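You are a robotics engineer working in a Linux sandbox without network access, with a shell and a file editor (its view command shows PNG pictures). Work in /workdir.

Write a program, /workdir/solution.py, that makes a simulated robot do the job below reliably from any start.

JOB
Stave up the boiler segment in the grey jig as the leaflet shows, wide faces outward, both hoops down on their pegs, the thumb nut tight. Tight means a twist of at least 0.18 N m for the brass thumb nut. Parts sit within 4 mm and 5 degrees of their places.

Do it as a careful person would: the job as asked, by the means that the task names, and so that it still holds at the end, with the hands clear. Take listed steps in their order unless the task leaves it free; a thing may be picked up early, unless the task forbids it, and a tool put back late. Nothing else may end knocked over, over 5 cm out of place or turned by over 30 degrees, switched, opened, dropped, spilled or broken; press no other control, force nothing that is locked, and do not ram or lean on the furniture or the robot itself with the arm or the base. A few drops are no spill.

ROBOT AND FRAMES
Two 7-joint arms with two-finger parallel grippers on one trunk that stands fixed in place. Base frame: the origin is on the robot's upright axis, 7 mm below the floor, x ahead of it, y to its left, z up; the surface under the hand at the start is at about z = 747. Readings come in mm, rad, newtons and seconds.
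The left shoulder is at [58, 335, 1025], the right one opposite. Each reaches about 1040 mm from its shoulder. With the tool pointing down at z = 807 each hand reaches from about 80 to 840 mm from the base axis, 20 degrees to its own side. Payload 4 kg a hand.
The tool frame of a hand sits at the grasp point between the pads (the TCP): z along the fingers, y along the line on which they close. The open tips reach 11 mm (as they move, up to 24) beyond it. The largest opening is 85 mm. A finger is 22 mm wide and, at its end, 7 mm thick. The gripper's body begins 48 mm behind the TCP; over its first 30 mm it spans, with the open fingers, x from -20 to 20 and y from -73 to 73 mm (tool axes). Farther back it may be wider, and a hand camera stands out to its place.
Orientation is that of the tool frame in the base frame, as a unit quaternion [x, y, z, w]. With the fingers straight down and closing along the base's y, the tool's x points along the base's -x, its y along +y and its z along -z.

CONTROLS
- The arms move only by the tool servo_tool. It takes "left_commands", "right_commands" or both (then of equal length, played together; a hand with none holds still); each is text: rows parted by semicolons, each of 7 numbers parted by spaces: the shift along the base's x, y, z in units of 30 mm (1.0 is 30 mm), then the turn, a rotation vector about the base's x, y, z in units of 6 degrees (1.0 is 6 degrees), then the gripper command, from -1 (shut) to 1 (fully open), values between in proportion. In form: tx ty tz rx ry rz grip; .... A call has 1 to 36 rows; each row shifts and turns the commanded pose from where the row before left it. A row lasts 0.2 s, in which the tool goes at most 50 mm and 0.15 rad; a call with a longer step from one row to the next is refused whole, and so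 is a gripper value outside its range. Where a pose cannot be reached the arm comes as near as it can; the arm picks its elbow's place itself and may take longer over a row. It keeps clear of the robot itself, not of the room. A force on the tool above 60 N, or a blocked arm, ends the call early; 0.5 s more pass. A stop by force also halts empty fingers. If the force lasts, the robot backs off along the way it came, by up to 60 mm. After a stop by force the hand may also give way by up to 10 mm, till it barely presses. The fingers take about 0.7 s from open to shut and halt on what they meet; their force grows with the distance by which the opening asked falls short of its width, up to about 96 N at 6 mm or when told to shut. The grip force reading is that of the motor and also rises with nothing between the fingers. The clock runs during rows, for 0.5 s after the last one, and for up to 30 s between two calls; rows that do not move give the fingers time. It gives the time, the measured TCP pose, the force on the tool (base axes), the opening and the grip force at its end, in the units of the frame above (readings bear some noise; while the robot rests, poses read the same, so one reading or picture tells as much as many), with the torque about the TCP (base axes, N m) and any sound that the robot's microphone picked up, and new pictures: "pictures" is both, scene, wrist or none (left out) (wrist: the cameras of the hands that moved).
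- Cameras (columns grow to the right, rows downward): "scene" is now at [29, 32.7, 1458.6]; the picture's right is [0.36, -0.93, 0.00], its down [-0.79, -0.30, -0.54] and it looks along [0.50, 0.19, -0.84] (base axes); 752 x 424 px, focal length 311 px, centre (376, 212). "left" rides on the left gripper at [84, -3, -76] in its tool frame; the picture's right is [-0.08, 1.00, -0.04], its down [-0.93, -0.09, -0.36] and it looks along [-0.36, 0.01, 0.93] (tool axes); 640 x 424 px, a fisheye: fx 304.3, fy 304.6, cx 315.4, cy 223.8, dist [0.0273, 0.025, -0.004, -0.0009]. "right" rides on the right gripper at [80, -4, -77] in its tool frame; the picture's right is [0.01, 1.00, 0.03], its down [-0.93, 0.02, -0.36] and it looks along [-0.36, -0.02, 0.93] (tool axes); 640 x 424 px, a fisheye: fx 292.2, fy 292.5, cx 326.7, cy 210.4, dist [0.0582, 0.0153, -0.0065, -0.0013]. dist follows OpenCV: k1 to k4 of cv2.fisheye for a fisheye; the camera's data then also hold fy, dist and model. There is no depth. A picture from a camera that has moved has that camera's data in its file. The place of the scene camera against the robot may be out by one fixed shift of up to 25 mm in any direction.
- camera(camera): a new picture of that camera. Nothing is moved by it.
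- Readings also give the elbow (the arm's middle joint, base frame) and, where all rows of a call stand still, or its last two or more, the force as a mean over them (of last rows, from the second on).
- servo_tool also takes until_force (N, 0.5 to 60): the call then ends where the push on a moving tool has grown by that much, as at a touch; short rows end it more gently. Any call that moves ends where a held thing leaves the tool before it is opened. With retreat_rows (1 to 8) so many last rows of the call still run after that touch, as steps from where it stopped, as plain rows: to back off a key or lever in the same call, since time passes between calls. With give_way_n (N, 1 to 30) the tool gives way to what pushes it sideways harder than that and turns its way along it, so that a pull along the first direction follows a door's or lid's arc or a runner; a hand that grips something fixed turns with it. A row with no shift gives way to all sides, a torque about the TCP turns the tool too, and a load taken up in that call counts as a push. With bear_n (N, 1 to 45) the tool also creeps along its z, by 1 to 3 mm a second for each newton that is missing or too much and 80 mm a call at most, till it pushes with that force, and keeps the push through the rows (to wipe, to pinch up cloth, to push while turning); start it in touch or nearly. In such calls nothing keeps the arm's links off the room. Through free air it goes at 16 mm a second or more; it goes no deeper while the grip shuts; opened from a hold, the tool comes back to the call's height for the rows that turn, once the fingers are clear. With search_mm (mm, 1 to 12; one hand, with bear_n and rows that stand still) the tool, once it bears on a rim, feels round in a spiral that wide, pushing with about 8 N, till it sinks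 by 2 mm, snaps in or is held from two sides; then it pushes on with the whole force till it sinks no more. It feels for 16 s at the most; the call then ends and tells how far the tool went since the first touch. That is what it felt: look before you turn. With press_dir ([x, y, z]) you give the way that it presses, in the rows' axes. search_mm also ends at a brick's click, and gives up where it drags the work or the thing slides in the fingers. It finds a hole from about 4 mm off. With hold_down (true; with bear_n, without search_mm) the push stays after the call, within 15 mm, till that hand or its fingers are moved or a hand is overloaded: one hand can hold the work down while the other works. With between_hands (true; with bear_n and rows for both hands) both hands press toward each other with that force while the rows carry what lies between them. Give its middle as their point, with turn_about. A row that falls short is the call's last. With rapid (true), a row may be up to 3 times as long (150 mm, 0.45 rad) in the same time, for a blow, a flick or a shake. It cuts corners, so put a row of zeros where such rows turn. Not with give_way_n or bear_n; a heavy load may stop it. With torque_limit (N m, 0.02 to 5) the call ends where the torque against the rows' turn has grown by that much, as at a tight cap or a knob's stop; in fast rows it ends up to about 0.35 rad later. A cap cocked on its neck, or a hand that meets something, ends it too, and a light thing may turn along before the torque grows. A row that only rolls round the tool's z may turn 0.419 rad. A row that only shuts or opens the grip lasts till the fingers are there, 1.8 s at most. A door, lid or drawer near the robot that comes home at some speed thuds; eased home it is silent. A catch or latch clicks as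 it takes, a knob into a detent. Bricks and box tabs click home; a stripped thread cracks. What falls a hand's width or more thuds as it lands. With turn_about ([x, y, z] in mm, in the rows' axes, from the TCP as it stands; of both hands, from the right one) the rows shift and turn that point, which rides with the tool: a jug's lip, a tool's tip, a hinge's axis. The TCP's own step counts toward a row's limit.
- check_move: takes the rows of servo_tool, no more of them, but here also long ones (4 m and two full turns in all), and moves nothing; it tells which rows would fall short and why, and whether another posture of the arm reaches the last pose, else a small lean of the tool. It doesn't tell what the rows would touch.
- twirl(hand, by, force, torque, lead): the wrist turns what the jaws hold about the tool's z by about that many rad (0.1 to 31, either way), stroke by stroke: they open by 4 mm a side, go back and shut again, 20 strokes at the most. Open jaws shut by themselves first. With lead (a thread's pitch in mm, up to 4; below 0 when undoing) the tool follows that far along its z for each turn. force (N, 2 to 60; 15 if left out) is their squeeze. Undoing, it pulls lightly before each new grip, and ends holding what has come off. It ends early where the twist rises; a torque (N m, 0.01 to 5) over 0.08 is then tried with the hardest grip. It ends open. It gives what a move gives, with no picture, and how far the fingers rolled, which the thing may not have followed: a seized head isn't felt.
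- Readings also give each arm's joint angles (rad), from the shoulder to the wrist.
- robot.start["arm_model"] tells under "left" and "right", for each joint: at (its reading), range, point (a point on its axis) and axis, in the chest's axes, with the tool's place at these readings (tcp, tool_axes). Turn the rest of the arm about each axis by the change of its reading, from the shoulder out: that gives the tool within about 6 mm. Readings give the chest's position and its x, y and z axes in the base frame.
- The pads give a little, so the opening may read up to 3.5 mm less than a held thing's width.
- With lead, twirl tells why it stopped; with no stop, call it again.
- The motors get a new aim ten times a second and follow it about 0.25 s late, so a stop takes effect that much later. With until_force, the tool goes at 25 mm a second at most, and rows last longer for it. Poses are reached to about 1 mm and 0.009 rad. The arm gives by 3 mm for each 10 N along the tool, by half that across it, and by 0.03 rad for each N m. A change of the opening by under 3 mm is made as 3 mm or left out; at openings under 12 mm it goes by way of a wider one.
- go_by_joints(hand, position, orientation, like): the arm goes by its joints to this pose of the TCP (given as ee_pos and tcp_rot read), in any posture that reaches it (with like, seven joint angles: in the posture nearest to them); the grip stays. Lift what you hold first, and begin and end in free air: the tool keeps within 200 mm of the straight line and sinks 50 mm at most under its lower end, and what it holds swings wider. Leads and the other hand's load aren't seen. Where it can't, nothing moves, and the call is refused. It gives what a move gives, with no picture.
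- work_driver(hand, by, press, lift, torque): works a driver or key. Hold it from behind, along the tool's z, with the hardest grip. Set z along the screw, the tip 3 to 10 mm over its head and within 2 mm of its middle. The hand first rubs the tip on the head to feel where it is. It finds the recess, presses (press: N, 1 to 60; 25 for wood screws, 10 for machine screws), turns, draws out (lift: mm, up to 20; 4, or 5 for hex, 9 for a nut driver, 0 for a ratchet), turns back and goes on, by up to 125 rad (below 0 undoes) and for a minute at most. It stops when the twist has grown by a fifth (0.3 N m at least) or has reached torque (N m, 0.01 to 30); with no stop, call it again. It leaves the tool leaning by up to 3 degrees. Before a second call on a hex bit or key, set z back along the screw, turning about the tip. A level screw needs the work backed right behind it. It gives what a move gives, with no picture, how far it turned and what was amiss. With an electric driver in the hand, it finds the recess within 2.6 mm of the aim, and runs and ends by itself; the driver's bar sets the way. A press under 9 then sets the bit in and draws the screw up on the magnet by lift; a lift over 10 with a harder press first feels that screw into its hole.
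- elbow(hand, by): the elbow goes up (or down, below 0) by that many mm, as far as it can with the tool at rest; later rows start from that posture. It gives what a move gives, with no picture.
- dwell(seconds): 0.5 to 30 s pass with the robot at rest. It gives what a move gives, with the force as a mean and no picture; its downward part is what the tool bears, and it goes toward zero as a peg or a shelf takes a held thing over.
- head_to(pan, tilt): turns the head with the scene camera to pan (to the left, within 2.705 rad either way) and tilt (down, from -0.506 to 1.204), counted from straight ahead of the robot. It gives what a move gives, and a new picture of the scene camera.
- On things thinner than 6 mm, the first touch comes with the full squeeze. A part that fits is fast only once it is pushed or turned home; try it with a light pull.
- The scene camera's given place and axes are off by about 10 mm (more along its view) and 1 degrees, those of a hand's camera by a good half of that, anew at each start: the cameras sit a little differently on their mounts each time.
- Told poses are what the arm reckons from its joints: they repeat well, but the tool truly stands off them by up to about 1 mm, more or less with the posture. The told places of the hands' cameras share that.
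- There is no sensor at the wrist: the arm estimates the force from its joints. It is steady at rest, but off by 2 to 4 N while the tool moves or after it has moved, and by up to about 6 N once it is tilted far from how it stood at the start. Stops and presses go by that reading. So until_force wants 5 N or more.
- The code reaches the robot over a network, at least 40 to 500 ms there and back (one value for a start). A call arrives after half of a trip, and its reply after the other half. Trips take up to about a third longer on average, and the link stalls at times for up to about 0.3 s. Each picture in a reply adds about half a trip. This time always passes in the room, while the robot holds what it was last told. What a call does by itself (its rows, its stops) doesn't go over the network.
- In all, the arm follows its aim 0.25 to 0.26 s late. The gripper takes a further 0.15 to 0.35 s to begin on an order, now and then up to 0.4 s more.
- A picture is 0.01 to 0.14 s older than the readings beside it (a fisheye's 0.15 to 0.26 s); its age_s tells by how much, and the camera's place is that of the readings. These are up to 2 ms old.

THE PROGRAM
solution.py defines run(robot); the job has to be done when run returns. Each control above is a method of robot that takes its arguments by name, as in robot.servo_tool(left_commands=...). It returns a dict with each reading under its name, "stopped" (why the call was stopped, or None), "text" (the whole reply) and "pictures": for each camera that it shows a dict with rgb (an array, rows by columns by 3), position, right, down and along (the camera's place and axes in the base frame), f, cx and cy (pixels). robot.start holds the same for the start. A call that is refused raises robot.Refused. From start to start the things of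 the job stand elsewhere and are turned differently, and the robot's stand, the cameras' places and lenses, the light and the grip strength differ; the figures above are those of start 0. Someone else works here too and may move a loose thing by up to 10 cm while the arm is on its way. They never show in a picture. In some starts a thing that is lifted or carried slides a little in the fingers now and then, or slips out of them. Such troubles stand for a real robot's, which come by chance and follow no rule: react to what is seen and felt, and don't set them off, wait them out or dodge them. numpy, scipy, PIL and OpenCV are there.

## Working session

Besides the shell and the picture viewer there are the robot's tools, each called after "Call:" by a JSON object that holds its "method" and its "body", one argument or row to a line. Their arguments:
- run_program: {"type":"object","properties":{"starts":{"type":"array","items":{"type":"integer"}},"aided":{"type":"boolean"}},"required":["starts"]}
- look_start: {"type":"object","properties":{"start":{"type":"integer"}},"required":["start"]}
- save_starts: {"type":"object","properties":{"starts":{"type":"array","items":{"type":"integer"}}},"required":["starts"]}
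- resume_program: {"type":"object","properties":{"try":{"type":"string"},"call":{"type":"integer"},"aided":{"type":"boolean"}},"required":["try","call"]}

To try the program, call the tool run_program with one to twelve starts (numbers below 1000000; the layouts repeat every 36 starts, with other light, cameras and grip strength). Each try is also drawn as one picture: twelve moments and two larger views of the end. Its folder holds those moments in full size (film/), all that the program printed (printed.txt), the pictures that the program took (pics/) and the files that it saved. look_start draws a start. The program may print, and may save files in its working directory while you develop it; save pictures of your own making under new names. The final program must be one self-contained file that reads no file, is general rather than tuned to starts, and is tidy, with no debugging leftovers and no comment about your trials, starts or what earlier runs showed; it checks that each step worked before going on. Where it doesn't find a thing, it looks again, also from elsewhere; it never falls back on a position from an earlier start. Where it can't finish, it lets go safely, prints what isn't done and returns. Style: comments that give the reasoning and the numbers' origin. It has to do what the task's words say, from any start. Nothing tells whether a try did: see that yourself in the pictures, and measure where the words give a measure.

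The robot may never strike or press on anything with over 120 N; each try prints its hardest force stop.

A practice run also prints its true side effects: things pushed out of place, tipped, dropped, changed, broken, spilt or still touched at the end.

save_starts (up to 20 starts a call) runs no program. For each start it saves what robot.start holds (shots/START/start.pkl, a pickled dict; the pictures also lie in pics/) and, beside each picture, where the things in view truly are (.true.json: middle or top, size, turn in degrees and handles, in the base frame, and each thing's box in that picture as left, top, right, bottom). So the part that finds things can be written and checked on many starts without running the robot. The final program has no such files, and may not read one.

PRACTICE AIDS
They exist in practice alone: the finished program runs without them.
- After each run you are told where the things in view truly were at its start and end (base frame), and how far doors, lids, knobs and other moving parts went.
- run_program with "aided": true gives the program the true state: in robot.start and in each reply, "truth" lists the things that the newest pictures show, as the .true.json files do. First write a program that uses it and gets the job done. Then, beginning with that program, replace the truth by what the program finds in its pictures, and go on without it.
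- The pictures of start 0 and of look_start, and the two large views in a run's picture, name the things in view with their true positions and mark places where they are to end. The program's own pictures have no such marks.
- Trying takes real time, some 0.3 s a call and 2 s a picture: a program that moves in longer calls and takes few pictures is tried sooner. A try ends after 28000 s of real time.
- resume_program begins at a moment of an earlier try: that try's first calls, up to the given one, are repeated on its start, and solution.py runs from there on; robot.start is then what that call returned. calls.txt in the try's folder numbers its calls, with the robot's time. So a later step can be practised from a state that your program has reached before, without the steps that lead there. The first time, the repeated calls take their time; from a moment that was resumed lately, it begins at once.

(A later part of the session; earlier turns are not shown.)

```bash
cd /workdir/src; cat 5_find.py 6_hand.py
```

```text
    def collides(self, thing, depth=3):
        """Whether a guessed thing would reach into a known one."""
        hull = thing.world(thing.shape.hull)
        return any(min(other.distance(hull).min(), thing.distance(other.world(other.shape.hull)).min()) < -depth
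                   or np.mean(other.distance(hull) < -0.5) > 0.2 for other in self.things if other is not thing)

    def standing(self, shape, space, count):
        """Up to so many new things of a shape that stand upright on the bench, the surest first."""
        yaws = range(0, shape.period, 12) if shape is HOOP else [0]
        guesses = space.search(Thing(shape, np.eye(4), self.size), [turn(Z * yaw) for yaw in yaws], count + 3)
        for guess in guesses:
            views = sorted(space.views, key=lambda view: norm(view.eye - guess.middle) - 1e3 * view.shows(guess.middle)[0])
            # The wax sticks are no part of the kit and have a size of their own.
            freedom = Freedom(guess, (3, 3, 0.2), (0, 0, 6 * bool(shape.period)), size=0.1 * (shape is STICK))
            fit([guess], views[:4], [freedom], self.things)
        found = []
        for guess in sorted(guesses, key=lambda guess: -guess.support):
            if (guess.support > SURE and not self.collides(guess)
                    and all(norm(guess.origin - other.origin) > shape.extent for other in found)):
                found.append(guess)
        return found[:count]

    def survey(self):
        """Finds the jig, calibrates the cameras on it, and then finds the rest of the kit around it."""
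        self.find_jig()
        views = [arm.first_view for arm in self.arms]
        for arm in self.arms:
            arm.unwind()
        for arm in self.arms:
            for tool in self.calibration_poses(arm):
                self.travel(arm, tool, OPEN)
                views.append(arm.view())
        self.calibrate(views)
        views = [views[2], views[-2]]
        wanted = {FULL_RACK: 2, FORMER: 2, HOOP: 2, SLEEVE: 1, NUT: 1}
        quarters = [(190, 110), (190, -110), (-220, -110), (-170, 110)]
        rim = [(-330, -120), (0, -150), (0, 170), (290, 0), (-180, 0), (180, 0)]
        for places, distance in ((quarters, 290), (rim + quarters, 230)):
            for x, y in places:
                views.append(self.look_at(apply(self.top, (x, y, 0)), distance))
            space = EdgeSpace(views, self.top, (440, 310), 2.5)
            for shape, count in (*wanted.items(), (STICK, 3)):
                self.things += self.standing(shape, space, count - len(self.all(shape)))
            missing = [shape.name for shape, count in wanted.items() if len(self.all(shape)) < count]
            if not missing:
                break
        else:
            raise Failed("not found: " + ", ".join(missing))
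        for rack in self.all(FULL_RACK):
            rack.shape = RACK
            self.things += [Thing(STAVE, rack.pose @ shift(slot * self.size), self.size) for slot in SLOTS]

    def confirm(self, thing, view):
        """Corrects a resting thing's pose from one close view; False if it is not about there."""
        if thing.shape is STAVE:
            guesses = [thing.at(thing.pose @ turn(X * lean)) for lean in (0, -2, 2)]
            for guess in guesses:
                fit([guess], [view], [Freedom(guess, (0.8, 0.8, 0.3), (2, 0.2, 1.5), guess.pose)], self.besides(thing))
        else:
            space = EdgeSpace([view], shift(thing.origin), thing.shape.extent * self.size + 8, 1)
            guesses = [thing.at(thing.pose), *space.search(thing, [frame(thing.pose[:3, :3])], 1)]
            for guess in guesses:
                freedom = Freedom(guess, (2, 2, 0.3), (0, 0, 3 * bool(thing.shape.period)))
                fit([guess], [view], [freedom], self.besides(thing))
        best = max(guesses, key=lambda guess: guess.support)
        thing.support = best.support
        if best.support > LIKELY:
            thing.pose = best.pose
        return best.support > LIKELY

    def besides(self, thing):
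        return [other for other in self.things if other is not thing]

    def search_for(self, thing, place):
        """Looks for a thing that was moved or has fallen, around a place and from several sides."""
        self.things = self.besides(thing)
        place = np.r_[place[:2], self.level]
        views = []
        for _ in range(4):
            views.append(self.look_at(place, 260, views))
        if thing.shape is STAVE:
            if all(self.confirm(thing, view) for view in views[:2]):
                self.things.append(thing)
                return
        else:
            for found in self.standing(thing.shape, EdgeSpace(views, shift(place), 240, 2.5), 1):
                thing.pose = found.pose
                self.things.append(thing)
                return
        raise Failed(f"a {thing.shape.name} is lost")


# ----------------------------------------------------------------------------------------------
# Handling
# ----------------------------------------------------------------------------------------------

class Grip:
    """A way to hold a thing: the tool's pose in the thing's frame, and the width between the pads.

    `tips` is the pose of the middle between the fingertips, `spare` the opening beyond the width."""

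    def __init__(self, tips, width, spare, cost=0.0):
        self.pose = tips @ shift(-Z * fingertip(width))
        self.width, self.opening, self.cost = width, min(width + spare, OPEN), cost


def tilted_tips(x, floor, tilt):
    """Fingertips that close along y with their lower corner at the height `floor`, either way round.

    A tilt takes the wrist toward x, which lengthens the arm's reach by 5 mm a degree."""
    place = shift((x, 0, floor + PAD * abs(np.sin(np.radians(tilt)))))
    return [place @ pointing(yaw, Y * tilt) for yaw in (0, 180)]


def round_grips(width, floor, tilts):
    """Grips across a cylinder; when tilted, the pads' low corner is kept near the line of contact."""
    return [Grip(turn(Z * yaw) @ tips, width, 16, (tilt / 40) ** 2) for yaw in range(0, 360, 30) for tilt in tilts
            for tips in tilted_tips(-min(6, tilt / 5), floor, tilt)[:1 + (tilt != 0)]]


def face_grips(size, last=False):
    """Grips on the top of a stave's faces.

    A pad is wider than the inner face, so it is kept off the x side, where the neighbour already
    stands. The last stave has neighbours on both sides and is held in the middle, by less of its top."""
    grips = []
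    for tilt in (0, -6, 6, -12, 12) if last else range(-40, 41, 8):
        cosine, sine = np.cos(np.radians(tilt)), np.sin(np.radians(tilt))
        depth = 10 if last else 16
        sides = -depth * sine + np.array([-PAD, PAD]) * cosine
        low, high = min(sides[0], -PAD / cosine), max(sides[1], PAD / cosine)
        aside = -(low + high) / 2 if last else 8.5 * size - high
        floor = STAVE.height * size - depth * cosine - PAD * abs(sine)
        grips += [Grip(tips, 4.76 * size, 16, (tilt / 25) ** 2) for tips in tilted_tips(aside - depth * sine, floor, tilt)]
    return grips


def lug_grips(size, tilts=(0, 10, 20, 30, 40)):
    """Grips across either lug of a hoop, 2.5 mm clear of its wall and with the wrist outward.

    With the camera on the outer side the fingers hide most of the hoop."""
    return [Grip(turn(Z * yaw) @ tips, 14.4 * size, 16, (tilt / 40) ** 2 + 0.8 * (tips[0, 0] > 0))
            for yaw in (0, 180) for tilt in tilts
            for tips in tilted_tips(50.4 * size + PAD + 2.5 - tilt / (15 if tilt > 0 else 4), 1.5, tilt)]


def wall_grips(size):
    """Grips on a hoop's wall, good only for moving it about the bench."""
    return [Grip(turn(Z * yaw) @ shift(Y * 47.3 * size) @ tips, 6.2 * size, 16, 0.5 + (tilt / 40) ** 2)
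            for yaw in (-30, 0, 30, 150, 180, 210) for tilt in (-45, -30, 0, 30, 45)
            for tips in tilted_tips(-tilt / 6, 1.5, tilt)]


def upright(pose):
    return frame((turn(swing(pose[:3, 2], Z)) @ pose)[:3, :3], pose[:3, 3])


class Plan:
    """Which arm takes a thing, by which grip, to which pose."""

    def __init__(self, cost, arm, grip, goal):
        self.cost, self.arm, self.grip, self.goal = cost, arm, grip, goal


class Hands(Bench):
    """Picks things up, and brings them to where they can be taken in the way a step needs."""

    def awkwardness(self, arm, tools, opening, rise, thing, pads):
        """The cost of tool poses that the hand must also be able to leave straight up by `rise`."""
        costs = arm.strain(tools) + arm.strain(shift(Z * rise) @ tools)
        fingers = finger_balls(opening)
        links = np.vstack([fingers[fingers[:, 3] > 5], BODY_BALLS])
        open_ = np.isfinite(costs)
        tools = tools[open_]
        lowest = (tools[:, 2, :3] @ links[:, :3].T - links[:, 3]).min(1) + tools[:, 2, 3]
        room = self.clearance(tools, np.vstack([fingers, BODY_BALLS]) if pads else links, [thing])
        costs[open_] += 2 * ramp(room, 10, 0.5) + ramp(lowest - self.level, 12, 4) + self.trespass(tools, opening) / 8
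        return costs

    def plan(self, thing, grips, goals, rise, pose=None):
        """The easiest way to take a thing from its pose to one of the goals; its cost may be infinite."""
        holds, goals = np.array([grip.pose for grip in grips]), np.array(goals)
        opening = max(grip.opening for grip in grips)
        picks = (thing.pose if pose is None else pose) @ holds
        best = Plan(np.inf, None, None, None)
        for arm in self.arms:
            first = self.awkwardness(arm, picks, opening, 40, thing, True) + [grip.cost for grip in grips]
            usable = np.flatnonzero(np.isfinite(first))
            if len(usable):
                places = goals[:, None] @ holds[usable]
                second = self.awkwardness(arm, places.reshape(-1, 4, 4), opening - 6, rise, thing, False)
                rolling = np.abs(arm.posture(places)[3] - arm.posture(picks[usable])[3]) / 400
                costs = first[usable] + second.reshape(len(goals), -1) + rolling + 0.4 * (arm is not self.active)
                goal, grip = np.unravel_index(costs.argmin(), costs.shape)
                if costs.min() < best.cost:
                    best = Plan(costs.min(), arm, grips[usable[grip]], goals[goal])
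        return best

    def moving_grips(self, thing):
        """Every grip that will do for moving a thing about the bench."""
        size, shape = self.size, thing.shape
        if shape is STAVE:
            return face_grips(size)
        if shape is HOOP:
            return lug_grips(size, range(-30, 51, 10)) + wall_grips(size)
        floor = {FORMER: DISC_TOP * size + 1.7, SLEEVE: SLEEVE.height * size - 20, NUT: 2}[shape]
        return round_grips(2 * shape.solids[-1].radius * size, floor, (0, 15, 30, 45))

    def free_spots(self, thing):
        """Places on the bench, in front of the jig and racks or behind them, with room for the thing."""
        spots = apply(self.top, [(x, y, 0) for y in (-135, 125) for x in range(-200, 201, 50)])
        room = np.min([other.distance(spots + 5 * Z) for other in self.besides(thing)], axis=0)
        return spots[room > 30 + 0.7 * norm(thing.shape.hull[:, :2]).max()]

    def plan_relay(self, thing, grips, goals, rise):
        """A move to a place and pose on the bench from which the wanted move can be made."""
        step = 30 if thing.shape.period else 360
        stops = [shift(spot) @ turn(Z * yaw) for spot in self.free_spots(thing) for yaw in range(0, 360, step)]
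        onward = [self.plan(thing, grips, goals, rise, stop).cost for stop in stops]
        best = Plan(np.inf, None, None, None)
        for index in np.argsort(onward):
            if onward[index] >= best.cost - 0.5:
                break
            turns = [stops[index] @ turn(Z * yaw) for yaw in range(0, step, 30)]
            plan = self.plan(thing, self.moving_grips(thing), turns, 30)
            plan.cost += onward[index]
            best = min(best, plan, key=lambda option: option.cost)
        if best.arm is None:
            raise Failed(f"no hand can take a {thing.shape.name} where it lies")
        return best

    def pick(self, thing, plan):
        """Looks at the thing once more from just above, grips it and lifts it clear."""
        arm, grip = plan.arm, plan.grip

        def grasp():
            # A stave may lean in its slot; the pads right it about its foot.
            return (upright(thing.pose) if angle(thing.axis, Z) < 6 else thing.pose) @ grip.pose

        planned = grasp()
        self.travel(arm, shift(40 * Z) @ planned, grip.opening)
        if not self.confirm(thing, arm.view()):
            raise Lost(thing.middle)
        arm.go(shift(30 * Z) @ grasp(), 12)
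        if not arm.go(grasp(), 5, until_force=9) and arm.tool[2, 3] > grasp()[2, 3] + 3:
            arm.go(shift(40 * Z) @ planned, 20)
            raise Lost(thing.middle)
        arm.grip(SHUT)
        if abs(arm.width - grip.width) > 3:
            arm.grip(grip.opening)
            arm.go(shift(40 * Z) @ planned, 20)
            raise Lost(thing.middle)
        arm.load, arm.held, arm.held_width = thing, inverse(grip.pose), arm.width
        self.things = self.besides(thing)
        if not arm.nudge(20 * Z, 10):
            raise Failed(f"a {thing.shape.name} is stuck")

    def measure_load(self, arm):
        """Measures the held thing against the jig in one picture, so that the arm's own error drops out."""
        view = arm.view()
        told = view.pose
        fit([self.jig], [view], [Freedom(view.drift, 0.6, 0.06)], [*self.things, arm.load.at(arm.tool @ arm.held)],
            (3, 2, 1.5))
        tool = view.pose @ inverse(told) @ arm.tool
        pads = tool @ shift(Z * (fingertip(arm.width) - 7))
        load = arm.load
        load.pose = tool @ arm.held
        fit([load], [view], [Freedom(load, (1, 0.4, 1), (0.2, 0.7, 0.2 * bool(load.shape.period)), pads)], self.things)
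        arm.held = inverse(arm.tool) @ load.pose

    def release(self, arm, spare=10, rise=45):
        """Opens a little and rises; the thing is taken to stay as it was held."""
        thing, arm.load = arm.load, None
        thing.pose = arm.tool @ arm.held
        self.things.append(thing)
        arm.grip(arm.width + spare)
        arm.nudge(rise * Z, 12, rest=1)

    def pressing_poses(self, arm, point, rise, thing):
        """Poses of the shut hand with the lowest edge of its tips on a point: costs and poses, best first."""
        leans = [np.zeros(3)] + [heading(way) * lean for way in range(0, 360, 45) for lean in (12, 24, 36)]
        corners = np.c_[rectangle(PAD, 7), [fingertip(SHUT)] * 4]
        tools = []
        for yaw, lean in itertools.product(range(0, 360, 30), leans):
            tool = frame(self.top[:3, :3]) @ turn(Z * yaw) @ pointing(0, lean)
            tips = apply(tool, corners)
            tools.append(shift(point - tips[tips[:, 2] < tips[:, 2].min() + 0.1].mean(0)) @ tool)
        tools = np.array(tools)
        costs = self.awkwardness(arm, tools, SHUT, rise, thing, True) + 5 * (1 + tools[:, 2, 2])
        return [(costs[index], tools[index]) for index in np.argsort(costs)[:80] if np.isfinite(costs[index])]

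    def together(self, vector, **options):
        """Shifts both hands alike, by 5 mm a row."""
        count = int(norm(vector) / 5) + 1
        rows = [np.r_[vector / 30 / count, 0, 0, 0]] * count + [np.zeros(6)]
        left, right = self.arms
        self.link.call("servo_tool", **left.commands(rows), **right.commands(rows), **options)
        left.aim, right.aim = left.tool, right.tool

    def set_down(self, plan):
        arm = plan.arm
        self.travel(arm, shift(20 * Z) @ plan.goal @ inverse(arm.held))
        self.measure_load(arm)
        arm.carry(shift(6 * Z) @ plan.goal, 8)
        arm.carry(shift(-3 * Z) @ plan.goal, 1.5, until_force=6)
        self.release(arm, 14)

    def bring(self, thing, grips, goals, rise, put):
        """Takes a thing by one of the grips and has `put` fit it at one of the goals.

        If no hand can do that at once, it is first set down elsewhere. If it is lost on the way, it is
        looked for and taken anew."""
        for _ in range(10):
            try:
                plan = self.plan(thing, grips, goals, rise)
                if plan.arm:
                    self.pick(thing, plan)
                    self.travel(plan.arm, shift(rise * Z) @ plan.goal @ plan.grip.pose)
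                    self.measure_load(plan.arm)
                    put(plan.arm, plan.goal, rise)
                    return
                plan = self.plan_relay(thing, grips, goals, rise)
                self.pick(thing, plan)
                self.set_down(plan)
            except Lost as loss:
                self.search_for(thing, loss.place)
        raise Failed(f"a {thing.shape.name} could not be brought to its place")
```

```bash
cd /workdir/src; cat 7_job.py 9_run.py; cd ../dev; cat hooks.py build.py
```

```text
# ----------------------------------------------------------------------------------------------
# The job
# ----------------------------------------------------------------------------------------------

# Where the staves go, as bearings in the jig. The leaflet has the left six first, then the right six.
# In this order each has one neighbour, and the ring is closed at the front, which is easiest to reach.
SEATS = [240, 210, 180, 150, 120, 90, 60, 30, 0, -30, -60, -90]
# A stave's middle when its wide face is against the ring.
STAVE_CIRCLE = 41.2


class Job(Hands):
    """The steps of the leaflet."""

    def in_jig(self, height, yaw=0):
        return self.jig.pose @ shift(Z * height * self.size) @ turn(Z * yaw)

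    def seat(self, way):
        return self.in_jig(0, way + 90) @ shift(-Y * STAVE_CIRCLE * self.size)

    def loose(self, shape):
        return [thing for thing in self.all(shape) if thing not in self.fitted]

    def add(self, things, grips, goals, rise, put):
        """Fits the one of these things that is easiest to bring."""
        thing = min(things, key=lambda thing: self.plan(thing, grips, goals, rise).cost)
        self.bring(thing, grips, goals, rise, put)
        self.fitted.append(thing)

    def lower(self, arm, goal, force=10):
        """Lowers the load toward just under the goal until it bears; returns how far it stays above."""
        arm.carry(shift(-3 * Z) @ goal, 4, until_force=force)
        return arm.carried[2, 3] - goal[2, 3]

    def feel_in(self, arm, force, width):
        arm.follow([], rest=3, bear_n=force, search_mm=width, press_dir=[0, 0, -1])

    def slide_on(self, arm, goal, rise, mouth):
        """Lowers a ring-like load over the post or the staves, whose top is `mouth` above the goal."""
        thing = arm.load
        arm.carry(shift(Z * (rise - 3)) @ goal, 5)
        arm.carry(shift(Z * (mouth + 3)) @ goal, 5, until_force=8)
        for _ in range(3):
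            if self.lower(arm, goal) < 2.5:
                break
            self.feel_in(arm, 10, 3)
        self.release(arm, 12, max(45, STUD_TOP * self.size + self.jig.origin[2] - arm.tool[2, 3]))
        self.confirm(thing, arm.view())

    def add_to_post(self, shape, height, floor, tilts):
        grips = round_grips(2 * shape.solids[-1].radius * self.size, floor, tilts)
        goals = [self.in_jig(height, yaw) for yaw in range(0, 360, 30)]
        self.add(self.loose(shape), grips, goals, (STUD_TOP - height) * self.size + 12,
                 lambda arm, goal, rise: self.slide_on(arm, goal, rise, (POST_TOP - height) * self.size))

    def add_lower_former(self):
        # With the hand upright, the stud would meet the palm before the former is down.
        self.add_to_post(FORMER, 0, DISC_TOP * self.size + 1.7, (30, 36, 42))

    def add_sleeve(self):
        self.add_to_post(SLEEVE, FORMER.height, SLEEVE.height * self.size - 18, (0, 15, 30, 40))

    def add_upper_former(self):
        self.add_to_post(FORMER, FORMER.height + SLEEVE.height, DISC_TOP * self.size + 1.7, (0, 15, 30, 40))

    def put_stave(self, arm, seat, rise):
        """Brings a stave in from outside like a keystone, then feels its foot into the groove."""
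        stave = arm.load
        count = len(self.all(STAVE)) - len(self.loose(STAVE))
        aside = 0 if count == len(SEATS) - 1 else -3

        def by(along, inward, up):
            return seat @ shift((along, inward, up))

        ring, disc = RING_TOP * self.size, DISC_TOP * self.size
        arm.carry(by(aside, -5, rise - 4), 8)
        arm.carry(by(aside, -5, ring + 14), 16)
        arm.carry(by(aside, -5, ring + 7), 4, until_force=8)
        arm.carry(by(0, 1.3, ring + 5), 3)
        arm.carry(by(0, 1.3, disc + 1.2), 2, until_force=8)
        arm.carry(by(0, -0.3, disc + 0.8), 2)
        # The last one goes down leaning outward, so that the inner pad passes its neighbours.
        self.lower(arm, by(0, -0.3, 0) @ turn(X * (0 if aside else 1.2), Z * disc), 14)
        self.release(arm, 8)
        self.confirm(stave, arm.view())

    def add_staves(self):
        rise = STAVE.height * self.size + 14
        for index, way in enumerate(SEATS):
            # Staves are shared out over all the open seats, so that no far stave is left for a far seat.
            staves = self.loose(STAVE)
            costs = [[min(self.plan(stave, face_grips(self.size, later == SEATS[-1]), [self.seat(later)], rise).cost, 12)
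                      for stave in staves] for later in SEATS[index:]]
            stave = staves[linear_sum_assignment(costs)[1][0]]
            self.add([stave], face_grips(self.size, way == SEATS[-1]), [self.seat(way)], rise, self.put_stave)

    def plan_pressing(self, hoop, goal, rise):
        """For both hands, a pose on the top of a lug each, with the hands well apart."""
        lugs = hoop.at(goal).world([(side * PEG_CIRCLE, 0, HOOP.height) for side in (1, -1)])
        best = np.inf, None
        for points in (lugs, lugs[::-1]):
            options = [self.pressing_poses(arm, point, rise, hoop) for arm, point in zip(self.arms, points)]
            for (left_cost, left), (right_cost, right) in itertools.product(*options):
                gaps = norm(apply(left, BODY_BALLS[:, :3])[:, None] - apply(right, BODY_BALLS[:, :3]))
                wrists = apply(left, -HAND * Z) - apply(right, -HAND * Z)
                cost = (left_cost + right_cost + 3 * ramp(np.min(gaps - BODY_BALLS[:, 3:] - BODY_BALLS[:, 3]), 90, 35)
                        + 3 * ramp(wrists[1], 260, 120))
                best = min(best, (cost, (left, right)), key=lambda option: option[0])
        if best[1] is None:
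            raise Failed("the hands cannot reach both lugs of a hoop")
        return best[1]

    def press_hoop(self, hoop, goal):
        """A hoop is a friction fit and cocks if pushed by one lug, so both hands push it down to its pegs."""
        rise = self.in_jig(STAVE.height + 8)[2, 3] - goal[2, 3]
        tools = dict(zip(self.arms, self.plan_pressing(hoop, goal, rise)))
        for arm in sorted(self.arms, key=lambda arm: arm is not self.active):
            self.move(arm, shift(rise * Z) @ tools[arm], SHUT)
        for force in (22, 34, 46):
            short = max((arm.tool - tools[arm])[2, 3] for arm in self.arms)
            # The arms give by 0.3 mm for each newton.
            self.together(-Z * (short + 0.3 * force), until_force=force)
            short = max((arm.tool - tools[arm])[2, 3] for arm in self.arms)
            if short < 2:
                break
        self.together(Z * (rise - short))
        hoop.pose = shift(Z * max(short, 0)) @ goal
        for arm in self.arms:
            arm.view()
            self.park(arm)
        if short >= 2:
            raise Failed(f"a hoop is stuck {short:.0f} mm above its pegs")

    def put_hoop(self, arm, goal, rise):
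        hoop = arm.load
        arm.carry(shift(Z * (rise - 3)) @ goal, 5)
        arm.carry(shift(Z * (rise - 15)) @ goal, 5, until_force=7)
        self.lower(arm, goal, 6)
        self.release(arm, 12, max(45, STUD_TOP * self.size + self.jig.origin[2] - arm.tool[2, 3]))
        arm.view()
        self.press_hoop(hoop, goal)

    def add_hoop(self, peg, yaw):
        goals = [self.in_jig(peg, yaw), self.in_jig(peg, yaw + 180)]
        self.add(self.loose(HOOP), lug_grips(self.size), goals, (STAVE.height - peg) * self.size + 18, self.put_hoop)

    def put_nut(self, arm, goal, rise):
        nut = arm.load
        arm.carry(shift(Z * 4) @ goal, 4)
        arm.carry(shift(-Z * 12) @ goal, 2, until_force=7)
        if arm.carried[2, 3] > goal[2, 3] - 4:
            self.feel_in(arm, 8, 3)
        arm.load = None
        for _ in range(7):
            reply = self.link.call("twirl", hand=arm.side, by=31, force=20, torque=0.27, lead=1.25)
            if reply["stopped"]:
                break
        arm.aim, arm.opening = arm.tool, arm.width
        nut.pose = self.in_jig(2 * FORMER.height + SLEEVE.height)
        self.things.append(nut)
        arm.nudge(45 * Z, 12, rest=1)
        self.confirm(nut, arm.view())
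        self.park(arm)

    def add_nut(self):
        grips = round_grips(31 * self.size, 4, (0,))
        self.add(self.loose(NUT), grips, [self.in_jig(STUD_TOP, yaw) for yaw in range(0, 360, 30)], 15, self.put_nut)


def run(robot):
    job = Job(robot)
    steps = [("finding the kit", job.survey), ("the lower former", job.add_lower_former),
             ("the sleeve", job.add_sleeve), ("the staves", job.add_staves),
             ("the upper former", job.add_upper_former),
             ("the hoop on the short pegs", lambda: job.add_hoop(SHORT_PEG, 90)),
             ("the hoop on the tall pegs", lambda: job.add_hoop(TALL_PEG, 0)), ("the thumb nut", job.add_nut)]
    for name, step in steps:
        step()
# ---- development hooks ----
import time as _time, traceback as _tb, pickle as _pk, sys as _sys
np.set_printoptions(suppress=True, precision=2, linewidth=220)
def log(*a):
    with open('log.txt', 'a') as f: print(*a, file=f)
_KNOWN = ('time_s', 'left_', 'right_', 'chest', 'head pan', 'left joints allow', 'right joints allow')
_call0 = Link.call; _N = [0]; _META = {}
def _call(self, control, **k):
    _N[0] += 1
    r = _call0(self, control, **k)
    side = k.get('hand') or k.get('camera') or ('left' if 'left_commands' in k else 'right')
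    ex = [l.replace('the force on the tool changed by as much as was asked', 'touch').split('; the commanded pose now lies')[0] for l in r['text'].split('\n') if l and not l.startswith(_KNOWN)]
    names = [f.name for f in _tb.extract_stack()[:-1] if f.name not in ('follow', 'go', 'nudge', 'call', 'wrapped', 'move')][-2:]
    q = self.reply
    if side in ('left', 'right'):
        _META[_N[0]] = {key: q[key] for key in q if key.startswith(side)}
        log('#%d' % _N[0], q['time_s'], side[0], control[:5], '/'.join(names), q[side + '_ee_pos'], 'F', q[side + '_contact_force'], 'w', q[side + '_gripper_width'], q[side + '_finger_force'], 'j', np.round(q[side + '_joint angles'], 1).tolist(), *([] if control == 'camera' else ex))
    return r
Link.call = _call
_run0 = run
def run(robot):
    t = _time.process_time()
    try: _run0(robot)
    except Exception: log(_tb.format_exc()); print(_tb.format_exc()[-300:])
    _pk.dump(_META, open('meta.pkl', 'wb')); log('cpu', _time.process_time() - t)
def _rel(a, b):
    d = inverse(a) @ b
    return np.r_[d[:3, 3], turn_between(np.eye(4), d)].round(1).tolist()
def _wrap(cls, name, after=None, before=None):
    f = getattr(cls, name)
    def wrapped(*a, **k):
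        pre = before(*a, **k) if before else None
        r = f(*a, **k)
        if after: after(pre, r, *a, **k)
        return r
    setattr(cls, name, wrapped)
_J = []
def _state(s):
    _STATES[_N[0]] = dict(things=[(t.shape.name, t.pose.copy(), t.size, t in s.fitted) for t in s.things], mounts=[a.mount.pose.copy() for a in s.arms], loads=[(a.load.shape.name, a.held.copy()) if a.load else None for a in s.arms], aims=[(a.aim.copy(), a.opening) for a in s.arms])
    _pk.dump(_STATES, open('states.pkl', 'wb'))
_STATES = {}
_wrap(Bench, 'survey', lambda p, r, s: (_state(s), log('SURVEY size', round(s.size, 3), s.jig.origin, [(t.shape.name[:4], round(float(t.support), 2), *apply(inverse(s.top), t.origin)[:2].round().tolist()) for t in s.things if t.shape is not STAVE])))
_wrap(Bench, 'confirm', lambda p, r, s, t, v: log('  confirm', t.shape.name, round(t.support, 2), _rel(p, t.pose)), lambda s, t, v: (_state(s), t.pose.copy())[1])
_wrap(Hands, 'measure_load', lambda p, r, s, a: log('  inhand', a.load.shape.name, round(s.jig.support, 2), round(a.load.support, 2), _rel(p, a.held)), lambda s, a: (_state(s), a.held.copy())[1])
_wrap(Hands, 'pick', None, lambda s, t, p: log('PICK', t.shape.name, p.arm.side, round(p.cost, 2), 'tilt', round(angle(-Z, (t.pose @ p.grip.pose)[:3, 2])), 'at', apply(inverse(s.top), t.middle).round(), 'to', apply(inverse(s.top), p.goal[:3, 3]).round()))
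_wrap(Arm, 'carry', lambda p, r, a, pose, *x, **k: log('     off', _rel(pose, a.carried)))
_wrap(Bench, 'search_for', lambda p, r, s, t, pl: log('FOUND', round(t.support, 2), apply(inverse(s.top), t.middle).round(1), 'axes z', t.pose[2, :3].round(2)), lambda s, t, pl: (_state(s), log('LOST', t.shape.name, apply(inverse(s.top), pl).round())))
_wrap(Job, 'plan_pressing', lambda p, r, s, *a: (_state(s), _J.append(r), log('PRESS', [(round(angle(-Z, t[:3, 2])), apply(inverse(s.top), apply(t, -HAND * Z)).round().tolist()) for t in r])))
_wrap(Hands, 'together', lambda p, r, s, v, **k: k and log('PRESS short', [(a.tool - t)[:3, 3].round(1).tolist() for a, t in zip(s.arms, _J[-1])], [a.reading('contact_force').tolist() for a in s.arms]))
import glob,sys
src=''.join(open(f).read() for f in sorted(glob.glob('/workdir/src/[0-9]*.py'))).rstrip()+'\n'
open('/workdir/dev/sol.py','w').write(src)
for f in sys.argv[1:]:
    if f!='final': src+='\n\n'+open('/workdir/dev/'+f+'.py').read()
if sys.argv[1:]: open('/workdir/solution.py','w').write(src)
```

```bash
cd /workdir/dev; cat exp.py cases.py t_fall.py; cat show.py off.py mock.py t_plan.py sm.py ed.py; ls
```

```text
def _run0(robot):
    job = Job(robot); job.survey(); rng = np.random.default_rng(int(job.jig.origin[0] * 100)); cases = []
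    def drop(thing, grips, goals, rise):
        plan = job.plan(thing, grips, goals, rise)
        if not plan.arm: return
        arm = plan.arm; start = thing.pose.copy()
        try:
            job.pick(thing, plan)
            path = job.route(arm, arm.aim, shift(rise * Z) @ plan.goal @ plan.grip.pose)
            rows, a = [], arm.aim
            for b in path:
                m, t = b[:3, 3] - a[:3, 3], turn_between(a, b); c = int(max(norm(m) / 45, norm(t) / 8.3)) + 1
                rows += [np.r_[m / 30, t / 6] / c] * c; a = b
            k = rng.integers(0, max(1, min(6, len(rows) - 4))); rows = rows[:k + 4] + [np.zeros(6)] * 3
            text = ';'.join(' '.join('%.4f' % v for v in (*r, -1 if i < k else 0.3)) for i, r in enumerate(rows))
            job.link.call('servo_tool', **{arm.side + '_commands': text}); arm.aim = arm.tool; arm.opening = 55
            place = arm.load.at(arm.carried).middle; arm.load = None
        except Lost as loss:
            place = loss.place
        job.things = job.besides(thing); place = np.r_[place[:2], job.level]; ns, views, truth = [], [], []
        _state(job); n0 = _N[0]
        for off in [(0, 0), (70, 70), (-70, 70), (-70, -70), (70, -70), None, None, None]:
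            try:
                views.append(job.look_at(place + job.top[:3, :2] @ off, 260) if off else job.look_at(place, 240, views[:1] + views[5:]))
                ns.append(_N[0]); truth.append(job.link.reply.get('truth'))
            except Failed as e: log(e)
        cases.append(dict(name=thing.shape.name, n0=n0, ns=ns, truth=truth, place=place, start=start)); _pk.dump(cases, open('cases.pkl', 'wb'))
    s = job.size; post = lambda h: [job.in_jig(h, y) for y in range(0, 360, 30)]
    job.add_lower_former(); rise = STAVE.height * s + 14
    def best(way):
        return min(job.loose(STAVE), key=lambda t: min(job.plan(t, face_grips(s), [job.seat(way)], rise).cost, 20) + 3 * rng.random())
    for way in SEATS[:3]: job.add([best(way)], face_grips(s), [job.seat(way)], rise, job.put_stave)
    for f in [lambda w=w: drop(best(w), face_grips(s), [job.seat(w)], rise) for w in SEATS[3:9]] + [
              lambda: drop(job.loose(SLEEVE)[0], round_grips(24.4 * s, 51 * s - 18, (0, 15, 30, 40)), post(24.5), 105),
              lambda: drop(job.loose(NUT)[0], round_grips(31 * s, 4, (0, 30)), post(STUD_TOP), 15),
              lambda: drop(job.loose(FORMER)[0], round_grips(27.7 * s, DISC_TOP * s + 1.7, (0, 15, 30)), post(75.5), 52),
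              lambda: drop(job.loose(HOOP)[0], lug_grips(s), [job.in_jig(28, y) for y in (0, 90, 180, 270)], 80)]:
        try: f()
        except Failed as e: log(e)
from show import *
KEY={'stave':'stave','sleeve':'sleeve','thumb nut':'nut','former':'former','hoop':'hoop'}
def cases(run):
    out=[]; seen=[]
    for c in pickle.load(open(f'/workdir/runs/{run}/cases.pkl','rb')):
        b=restore(run,c['n0']); T=[t for tr in c['truth'] if tr for t in (tr['things'] if isinstance(tr,dict) else tr) if KEY[c['name']] in t['name']]
        T=[t for t in T if all(norm(k.middle-t['centre'])>6 for k in b.things) and all(norm(np.array(s)-t['centre'])>5 for s in seen)]
        c['t']=T[-1] if T else None; c['run']=run; c['many']=len({tuple(np.array(t['centre'])//8) for t in T})>1
        seen+=[t['centre'] for t in T]; out.append(c)
    return out
ALL=[c for k in (9,11,13,26,31) for c in cases(f'015_start{k}')]
if __name__=='__main__':
    ims=[]
    for i,c in enumerate(ALL):
        if not c['t']: print(i,c['name'],'none'); continue
        b=restore(c['run'],c['n0']); P=pics(c['run'],b); p=np.array(c['t']['centre']); vs=[P[n]() for n in c['ns']]
        v=max(vs,key=lambda v:v.shows(p+np.array([[0,0,0],[30,0,0],[-30,0,0],[0,30,0],[0,-30,0]])).mean()+unit(v.eye-p)[2])
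        ims.append(crop(v,p,75,200,'%d t%d d%d%s'%(i,c['t']['tilt'],norm((p-c['place'])[:2]),'?'*c['many'])))
    sheet(ims,8,'/tmp/a.png')
from cases import *
def tumbled(thing):
    shape=thing.shape; step=7.5 if shape is STAVE else 10 if shape is not NUT else 15
    spins={STAVE:(0,45,90,135),HOOP:range(0,180,10)}.get(shape,[0])
    out=[]
    for tilt in np.arange(0,(90 if shape in REVERSIBLE else 180)+1,step):
        n=max(1+10*(shape is STAVE),round(360/step*np.sin(np.radians(tilt))))
        out+=[thing.resting(turn(Z*way)@turn(Y*tilt)@turn(Z*spin)) for way in np.arange(n)*360/n for spin in spins]
    return out
def one(i):
    c=ALL[i]
    if not c['t'] or i==16: return ''
    run=c['run']; b=restore(run,c['n0']); P=pics(run,b); vs=[P[n]() for n in c['ns'][:5]]; old=[P[n]() for n in sorted(P)[:14]]
    t=Thing(SH[c['name']],np.eye(4),b.size); t0=time.time(); tr=np.array(c['t']['centre'])-Z
    others=[np.array(x['centre']) for tt in c['truth'] for x in (tt['things'] if isinstance(tt,dict) else tt) if norm(tr-x['centre'])>5 and x['tilt']>8]
    sp=EdgeSpace(vs,shift(c['place']),170,3,b.things); G=sp.search(t,tumbled(t),40,(0,6,14,25)); R=[]
    for k,g in enumerate(G):
        s=g.support
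        for _ in range(2): fit([g],vs,[Freedom(g,3,8)],b.things)
        o=g.at(g.pose); ov=sorted([v for v in old if v.shows(g.middle)[0]],key=lambda v:norm(v.eye-g.middle))[:4]
        if ov: fit([o],ov,[Freedom(o,.5,1)],b.things,(2,1.5))
        R.append((k,round(float(s),2),round(float(g.support),2),round(float(o.support),2),b.collides(g),round(norm(g.middle-tr)),min([norm(g.middle-x) for x in others]+[99])<45))
    T=sorted([r for r in R if r[5]<4],key=lambda r:-r[2]); F=sorted([r for r in R if r[5]>=4 and not r[4] and not r[6]],key=lambda r:-r[2])
    return f"{i} {c['name'][:5]} t{c['t']['tilt']} first {min([r[0] for r in T]+[99])} true {[r[:5] for r in T[:1]]} false {[r[:4]+r[5:6] for r in F[:2]]} {round(time.time()-t0)}s\n"
if __name__=='__main__':
    from multiprocessing import Pool
    cv2.setNumThreads(1)
    with Pool(2) as p:
        for s in p.imap(one,eval(sys.argv[1])): print(s,end='',flush=True)
"""show.py out run:call[,call..] ... [-r radius] [-z height] [-s size] [-c cols] [-p x,y]: crops of hand pictures around the jig"""
from off import *
def opt(k,d):
    if k in sys.argv:
        i=sys.argv.index(k); v=sys.argv[i+1]; del sys.argv[i:i+2]; return eval(v)
    return d
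SH={s.name:s for s in (JIG,FORMER,SLEEVE,NUT,HOOP,STAVE,RACK,STICK)}
def restore(run,n,cls=None):
    k=int(run.split('start')[1]); b=(cls or Job)(Mock(k%36)); S=pickle.load(open(f'/workdir/runs/{run}/states.pkl','rb'))
    s=S[max([m for m in S if m<=n] or [min(S)])]
    b.things=[Thing(SH[a],p,z) for a,p,z,f in s['things']]; b.jig=b.things[0]; b.fitted=[t for t,r in zip(b.things,s['things']) if r[3]]
    for a,m,l in zip(b.arms,s['mounts'],s['loads']):
        a.mount.pose=m
        if l: a.load,a.held=Thing(SH[l[0]],np.eye(4),b.size),l[1]
    meta=pickle.load(open(f'/workdir/runs/{run}/meta.pkl','rb'))
    for m in sorted(meta):
        if m<=n: b.link.reply={**b.link.reply,**meta[m]}; b.link.robot.r.update(meta[m])
    for a in b.arms: a.aim=a.tool
    return b
def crop(v,c,r,size,label=''):
    """a pinhole crop, upright"""
    z=unit(c-v.eye); up=Z if abs(z[2])<.97 else -v.pose[:3,1]; x=unit(np.cross(z,up)); y=np.cross(z,x); g=np.linspace(-r,r,size)
    P=c+g[None,:,None]*x+g[:,None,None]*y
    im=np.ascontiguousarray(sample(v.rgb,v.project(P),cv2.INTER_CUBIC)[...,::-1]); cv2.putText(im,label,(4,14),0,.5,(0,255,255)); return im
def sheet(ims,cols,out):
    ims=ims+[ims[0]*0]*(-len(ims)%cols); cv2.imwrite(out,np.vstack([np.hstack(ims[i:i+cols]) for i in range(0,len(ims),cols)]))
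if __name__=='__main__':
    r,z,size,cols,p=opt('-r',85),opt('-z',60),opt('-s',400),opt('-c',4),opt('-p',(0,0)); ims=[]
    for a in sys.argv[2:]:
        run,ns=a.split(':'); run=run.replace('_','_start')
        for n in map(int,ns.split(',')):
            b=restore(run,n); P=pics(run,b); n=min(P,key=lambda m:abs(m-n))
            ims.append(crop(P[n](),b.jig.world((*p,z)),r,size,f'{run} {n}'))
    sheet(ims,min(cols,len(ims)),sys.argv[1])
from sol import *
from mock import Mock
import glob,json,pickle,re,time,sys
from mont import mont
np.set_printoptions(suppress=True,precision=2,linewidth=220)
def pics(run,b):
    meta=pickle.load(open(f'/workdir/runs/{run}/meta.pkl','rb')); out={}
    cs=iter([int(l.split()[0][1:]) for l in open(f'/workdir/runs/{run}/log.txt') if l[0]=='#' and ' camer ' in l])
    for f in sorted(glob.glob(f'/workdir/runs/{run}/pics/*.png')):
        n,h=re.search(r'(\d+)_(\w+)\.png',f.split('/')[-1]).groups(); n=int(n)
        if n==0 or h=='scene': continue
        n=next(cs)
        def mk(f=f,n=n,h=h):
            p=json.load(open(f[:-4]+'.json')); p['rgb']=cv2.imread(f)[...,::-1]; m=meta[n]
            return View(p,b.arms[h=='right'].mount,frame(Rotation.from_quat(m[h+'_tcp_rot']).as_matrix(),m[h+'_ee_pos']),m[h+'_gripper_width'])
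        out[n]=mk; mk.file=f
    return out
def draw(v,things,others=(),size=500,pad=12):
    ms=[v.match(t,[*things,*others],1.5) for t in things]; P=np.vstack([m[0] for m in ms]); e=np.concatenate([m[2] for m in ms]); w=np.concatenate([m[3] for m in ms])
    uv=v.project(P if len(P) else things[0].middle[None]); c=(uv.min(0)+uv.max(0))/2; h=(uv.max(0)-uv.min(0)).max()/2+pad; k=size/2/h
    M=np.array([[k,0,size/2-k*c[0]],[0,k,size/2-k*c[1]]]); im=cv2.warpAffine(v.rgb[...,::-1].copy(),M,(size,size),flags=cv2.INTER_CUBIC)
    for p,ee,ww in zip(uv@M[:,:2].T+M[:,2],e,w): cv2.circle(im,tuple(np.round(p).astype(int).tolist()),1,(255,0,0) if ww<.3 else (0,255,0) if abs(ee)<.8 else (0,0,255),-1)
    return im
def bench(run):
    k=int(run.split('start')[1]); b=Bench(Mock(k)); b.find_jig(); P=pics(run,b); ns=sorted(P)
    vs=[P[n]() for n in ns[:14]]; b.calibrate([a.first_view for a in b.arms]+vs[:10]); return b,vs
from sol import *
import pickle
np.set_printoptions(suppress=True,precision=2,linewidth=200)
class Mock:
    class Refused(Exception): pass
    def __init__(s,k):
        s.start=pickle.load(open(f'/workdir/shots/{k}/start.pkl','rb')); s.r=dict(s.start); s.rows=0; s.trace=[]
    def servo_tool(s,**k):
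        for h in ('left','right'):
            if h+'_commands' in k:
                for row in k[h+'_commands'].split(';'):
                    v=np.array(row.split(),float); assert abs(v[6])<=1 and norm(v[:3])*30<=50 and np.radians(norm(v[3:6])*6)<=.15
                    s.r[h+'_ee_pos']=np.array(s.r[h+'_ee_pos'])+v[:3]*30
                    s.r[h+'_tcp_rot']=(Rotation.from_rotvec(v[3:6]*6,degrees=True)*Rotation.from_quat(s.r[h+'_tcp_rot'])).as_quat()
                    s.r[h+'_gripper_width']=(v[6]+1)*42.5; s.rows+=1
                    s.trace.append((h,frame(Rotation.from_quat(s.r[h+'_tcp_rot']).as_matrix(),s.r[h+'_ee_pos'])))
        return dict(s.r)
    def camera(s,camera): return dict(s.r)
if __name__=='__main__':
    for k in range(0,36,1):
        m=Mock(k)
        try: run(m)
        except Failed as e: print(k,e)
        print(k,m.rows,end='; ')
from off import *
import sol,os
from lib import truth
def layout(k):
    f=f'/tmp/lay{k}.pkl'
    if os.path.exists(f): return pickle.load(open(f,'rb'))
    b=Bench(Mock(k)); t=truth(k); st=[x for x in t if 'stave' in x['name']]; c=np.mean([x['centre'] for x in st],0); s=st[0]['size'][2]/87; T=c[2]-47.4*s
    b.jig=Thing(JIG,shift((c[0],c[1],T+12.6*s))@turn(Z*st[0]['yaw'])@shift(Y*9.7),s); b.things=[b.jig]; vs=[]
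    for a in b.arms:
        j=b.lock_on(a.first_view)
        if j: v=a.first_view; v.drift.pose=inverse(v.told)@b.jig.pose@inverse(j.pose)@v.told; vs.append(v)
    out=[('jig',b.jig.pose)]+[('rack',b.top@shift((x,-9.7,0))) for x in (178,-178)]
    for x in t:
        for n in ('former','sleeve','stave','stick'):
            if n in x['name']: out.append((n,shift((*x['centre'][:2],T+3.9*s*(n=='stave')))@turn(Z*x['yaw'])))
    sp=EdgeSpace(vs,b.top,(440,310),3)
    h=[shift((*x['centre'][:2],T))@turn(Z*x['yaw']) for x in t if 'hoop' in x['name']]
    for g in sp.search(Thing(HOOP,np.eye(4),s),[turn(Z*a) for a in range(0,180,10)],6):
        if len(h)<2 and all(norm(g.origin-p[:3,3])>50 for p in h+[o[1] for o in out if o[0]!='stave']): h.append(g.pose)
    out+=[('hoop',p) for p in h]
    out+=[('nut',g.pose) for g in sp.search(Thing(NUT,np.eye(4),s),[np.eye(4)],12) if all(norm(g.origin-o[1][:3,3])>30 for o in out) and abs(apply(inverse(b.top),g.origin)[1])<200 and apply(inverse(b.top),g.origin)[0]>-340][:1]
    pickle.dump((s,out),open(f,'wb')); return s,out
SH=dict(jig=JIG,rack=RACK,former=FORMER,sleeve=SLEEVE,stave=STAVE,stick=STICK,hoop=HOOP,nut=NUT)
def mockjob(k):
    m=Mock(k); m.twirl=lambda **k:dict(m.r); j=Job(m); s,out=layout(k); j.things=[Thing(SH[n],p,s) for n,p in out]; j.jig=j.things[0]; j.txt=[]
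    j.confirm=lambda *a:True; j.measure_load=lambda a:None
    for a in j.arms: a.view=lambda:None; a.check_load=lambda:None
    p0=j.pick; s0=m.servo_tool; m.w={}
    def pick(t,p):
        j.txt.append('%s%s%d%s'%(t.shape.name[:2],p.arm.side[0].upper(),round(angle(-Z,(t.pose@p.grip.pose)[:3,2])),'*'*int(norm(p.goal[:2,3]-j.jig.origin[:2])>60))+('(%.0f)'%p.cost if p.cost>4 else '')); m.w[p.arm.side]=p.grip.width; p0(t,p)
    def servo(**k):
        s0(**k)
        for h in m.w: m.r[h+'_gripper_width']=max(m.r[h+'_gripper_width'],m.w[h])
        return dict(m.r)
    def lower(arm,goal,*a,**k): arm.carry(goal,5); return 0
    j.pick=pick; m.servo_tool=servo; j.lower=lower
    return m,j
if __name__=='__main__':
  for k in eval(sys.argv[1]):
    m,j=mockjob(k); t0=time.time()
    try:
        for f in (j.add_lower_former,j.add_sleeve,j.add_staves,j.add_upper_former,lambda:j.add_hoop(SHORT_PEG,90),lambda:j.add_hoop(TALL_PEG,0),j.add_nut): f()
    except Failed as e: j.txt.append(str(e))
    print(k,' '.join(j.txt).replace('st',''),m.rows,round(time.time()-t0),flush=True)
"""compact per-pick summary: sm.py 013 [start]"""
import sys,re,glob
for f in sorted(glob.glob(f'/workdir/runs/{sys.argv[1]}_start{sys.argv[2] if sys.argv[2:] else "*"}/log.txt')):
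    print('==',f.split('/')[-2]); L=open(f).read().split('\n'); row=''; n=''
    def fl(v): return ','.join('%g'%x for x in v)
    for i,l in enumerate(L):
        w=l.split()
        if not w: continue
        if l[0]=='#':
            n=w[0]
            if 'lower/carry' in l and L[i+1].startswith('     off'):
                o=eval(L[i+1][8:]); row+=' low(%g,%g,%.1f)'%(o[0],o[1],o[2]-3)
            elif 'feel_in' in l: row+=' FEEL'+(re.search(r'touch: (\[.*?\])',l) or [0,''])[1]
            elif w[3]=='twirl': row+=' tw%s'%re.search(r'rolled: (\S+)',l)[1][:4]+'!'*('stopped' in l)
            elif 'stopped' in l or 'sound' in l or 'reach' in l: row+=' STOP(%s %s %s)'%(n,w[4],l[l.rindex(']')+1:][:70].strip())
        elif w[0]=='PICK':
            if row: print(row)
            row=n+' '+w[1][:5]+' '+re.search(r'(left|right)',l)[1][0]+re.search(r'tilt (\d+)',l)[1]
        elif w[0]=='confirm':
            m=re.search(r'(\S+) (\[.*\])',l); v=eval(m[2]); row+=' c'+m[1]+('(%s)'%fl(v) if max(map(abs,v))>1.5 else '')
        elif w[0]=='inhand':
            m=re.search(r'(\S+) (\S+) (\[.*\])',l); v=eval(m[3]); row+=' h%s/%s'%(m[1],m[2])+('(%s)'%fl(v) if max(map(abs,v))>1.2 else '')
        elif w[0]=='off': pass
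        else:
            if row: print(row); row=''
            print(l[:110 if w[0]=='SURVEY' else 200])
    if row: print(row)
import glob
def rep(a,b,n=1):
    hits=[f for f in sorted(glob.glob('/workdir/src/*.py')) if a in open(f).read()]
    tot=sum(open(f).read().count(a) for f in hits)
    assert tot==n,(tot,a[:80])
    for f in hits:
        s=open(f).read(); open(f,'w').write(s.replace(a,b))
def repdef(name,new):
    """replace a def (method or function) by name"""
    import re
    hits=[(f,m) for f in sorted(glob.glob('/workdir/src/*.py')) for m in re.finditer(r'^( *)def '+name+r'\(',open(f).read(),re.M)]
    assert len(hits)==1,(name,len(hits))
    f,m=hits[0]; s=open(f).read(); ind=len(m.group(1)); L=s[m.start():].split('\n'); k=1
    while k<len(L) and (not L[k].strip() or len(L[k])-len(L[k].lstrip())>ind): k+=1
    if new.strip():
        while not L[k-1].strip(): k-=1
    open(f,'w').write(s[:m.start()]+(new.strip('\n')+'\n' if new.strip() else '')+'\n'.join(L[k:]))
build.py
cal3.npy
cal3b.npy
calib_sift.py
cases.py
ed.py
ef.py
exp.py
hooks.py
ins.py
lib.py
m_all.py
m_jig.py
mock.py
mont.py
mv.py
off.py
ortho.py
show.py
sm.py
sol.py
t_cal.py
t_dim.py
t_fall.py
t_jig.py
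t_parts.py
t_plan.py
```

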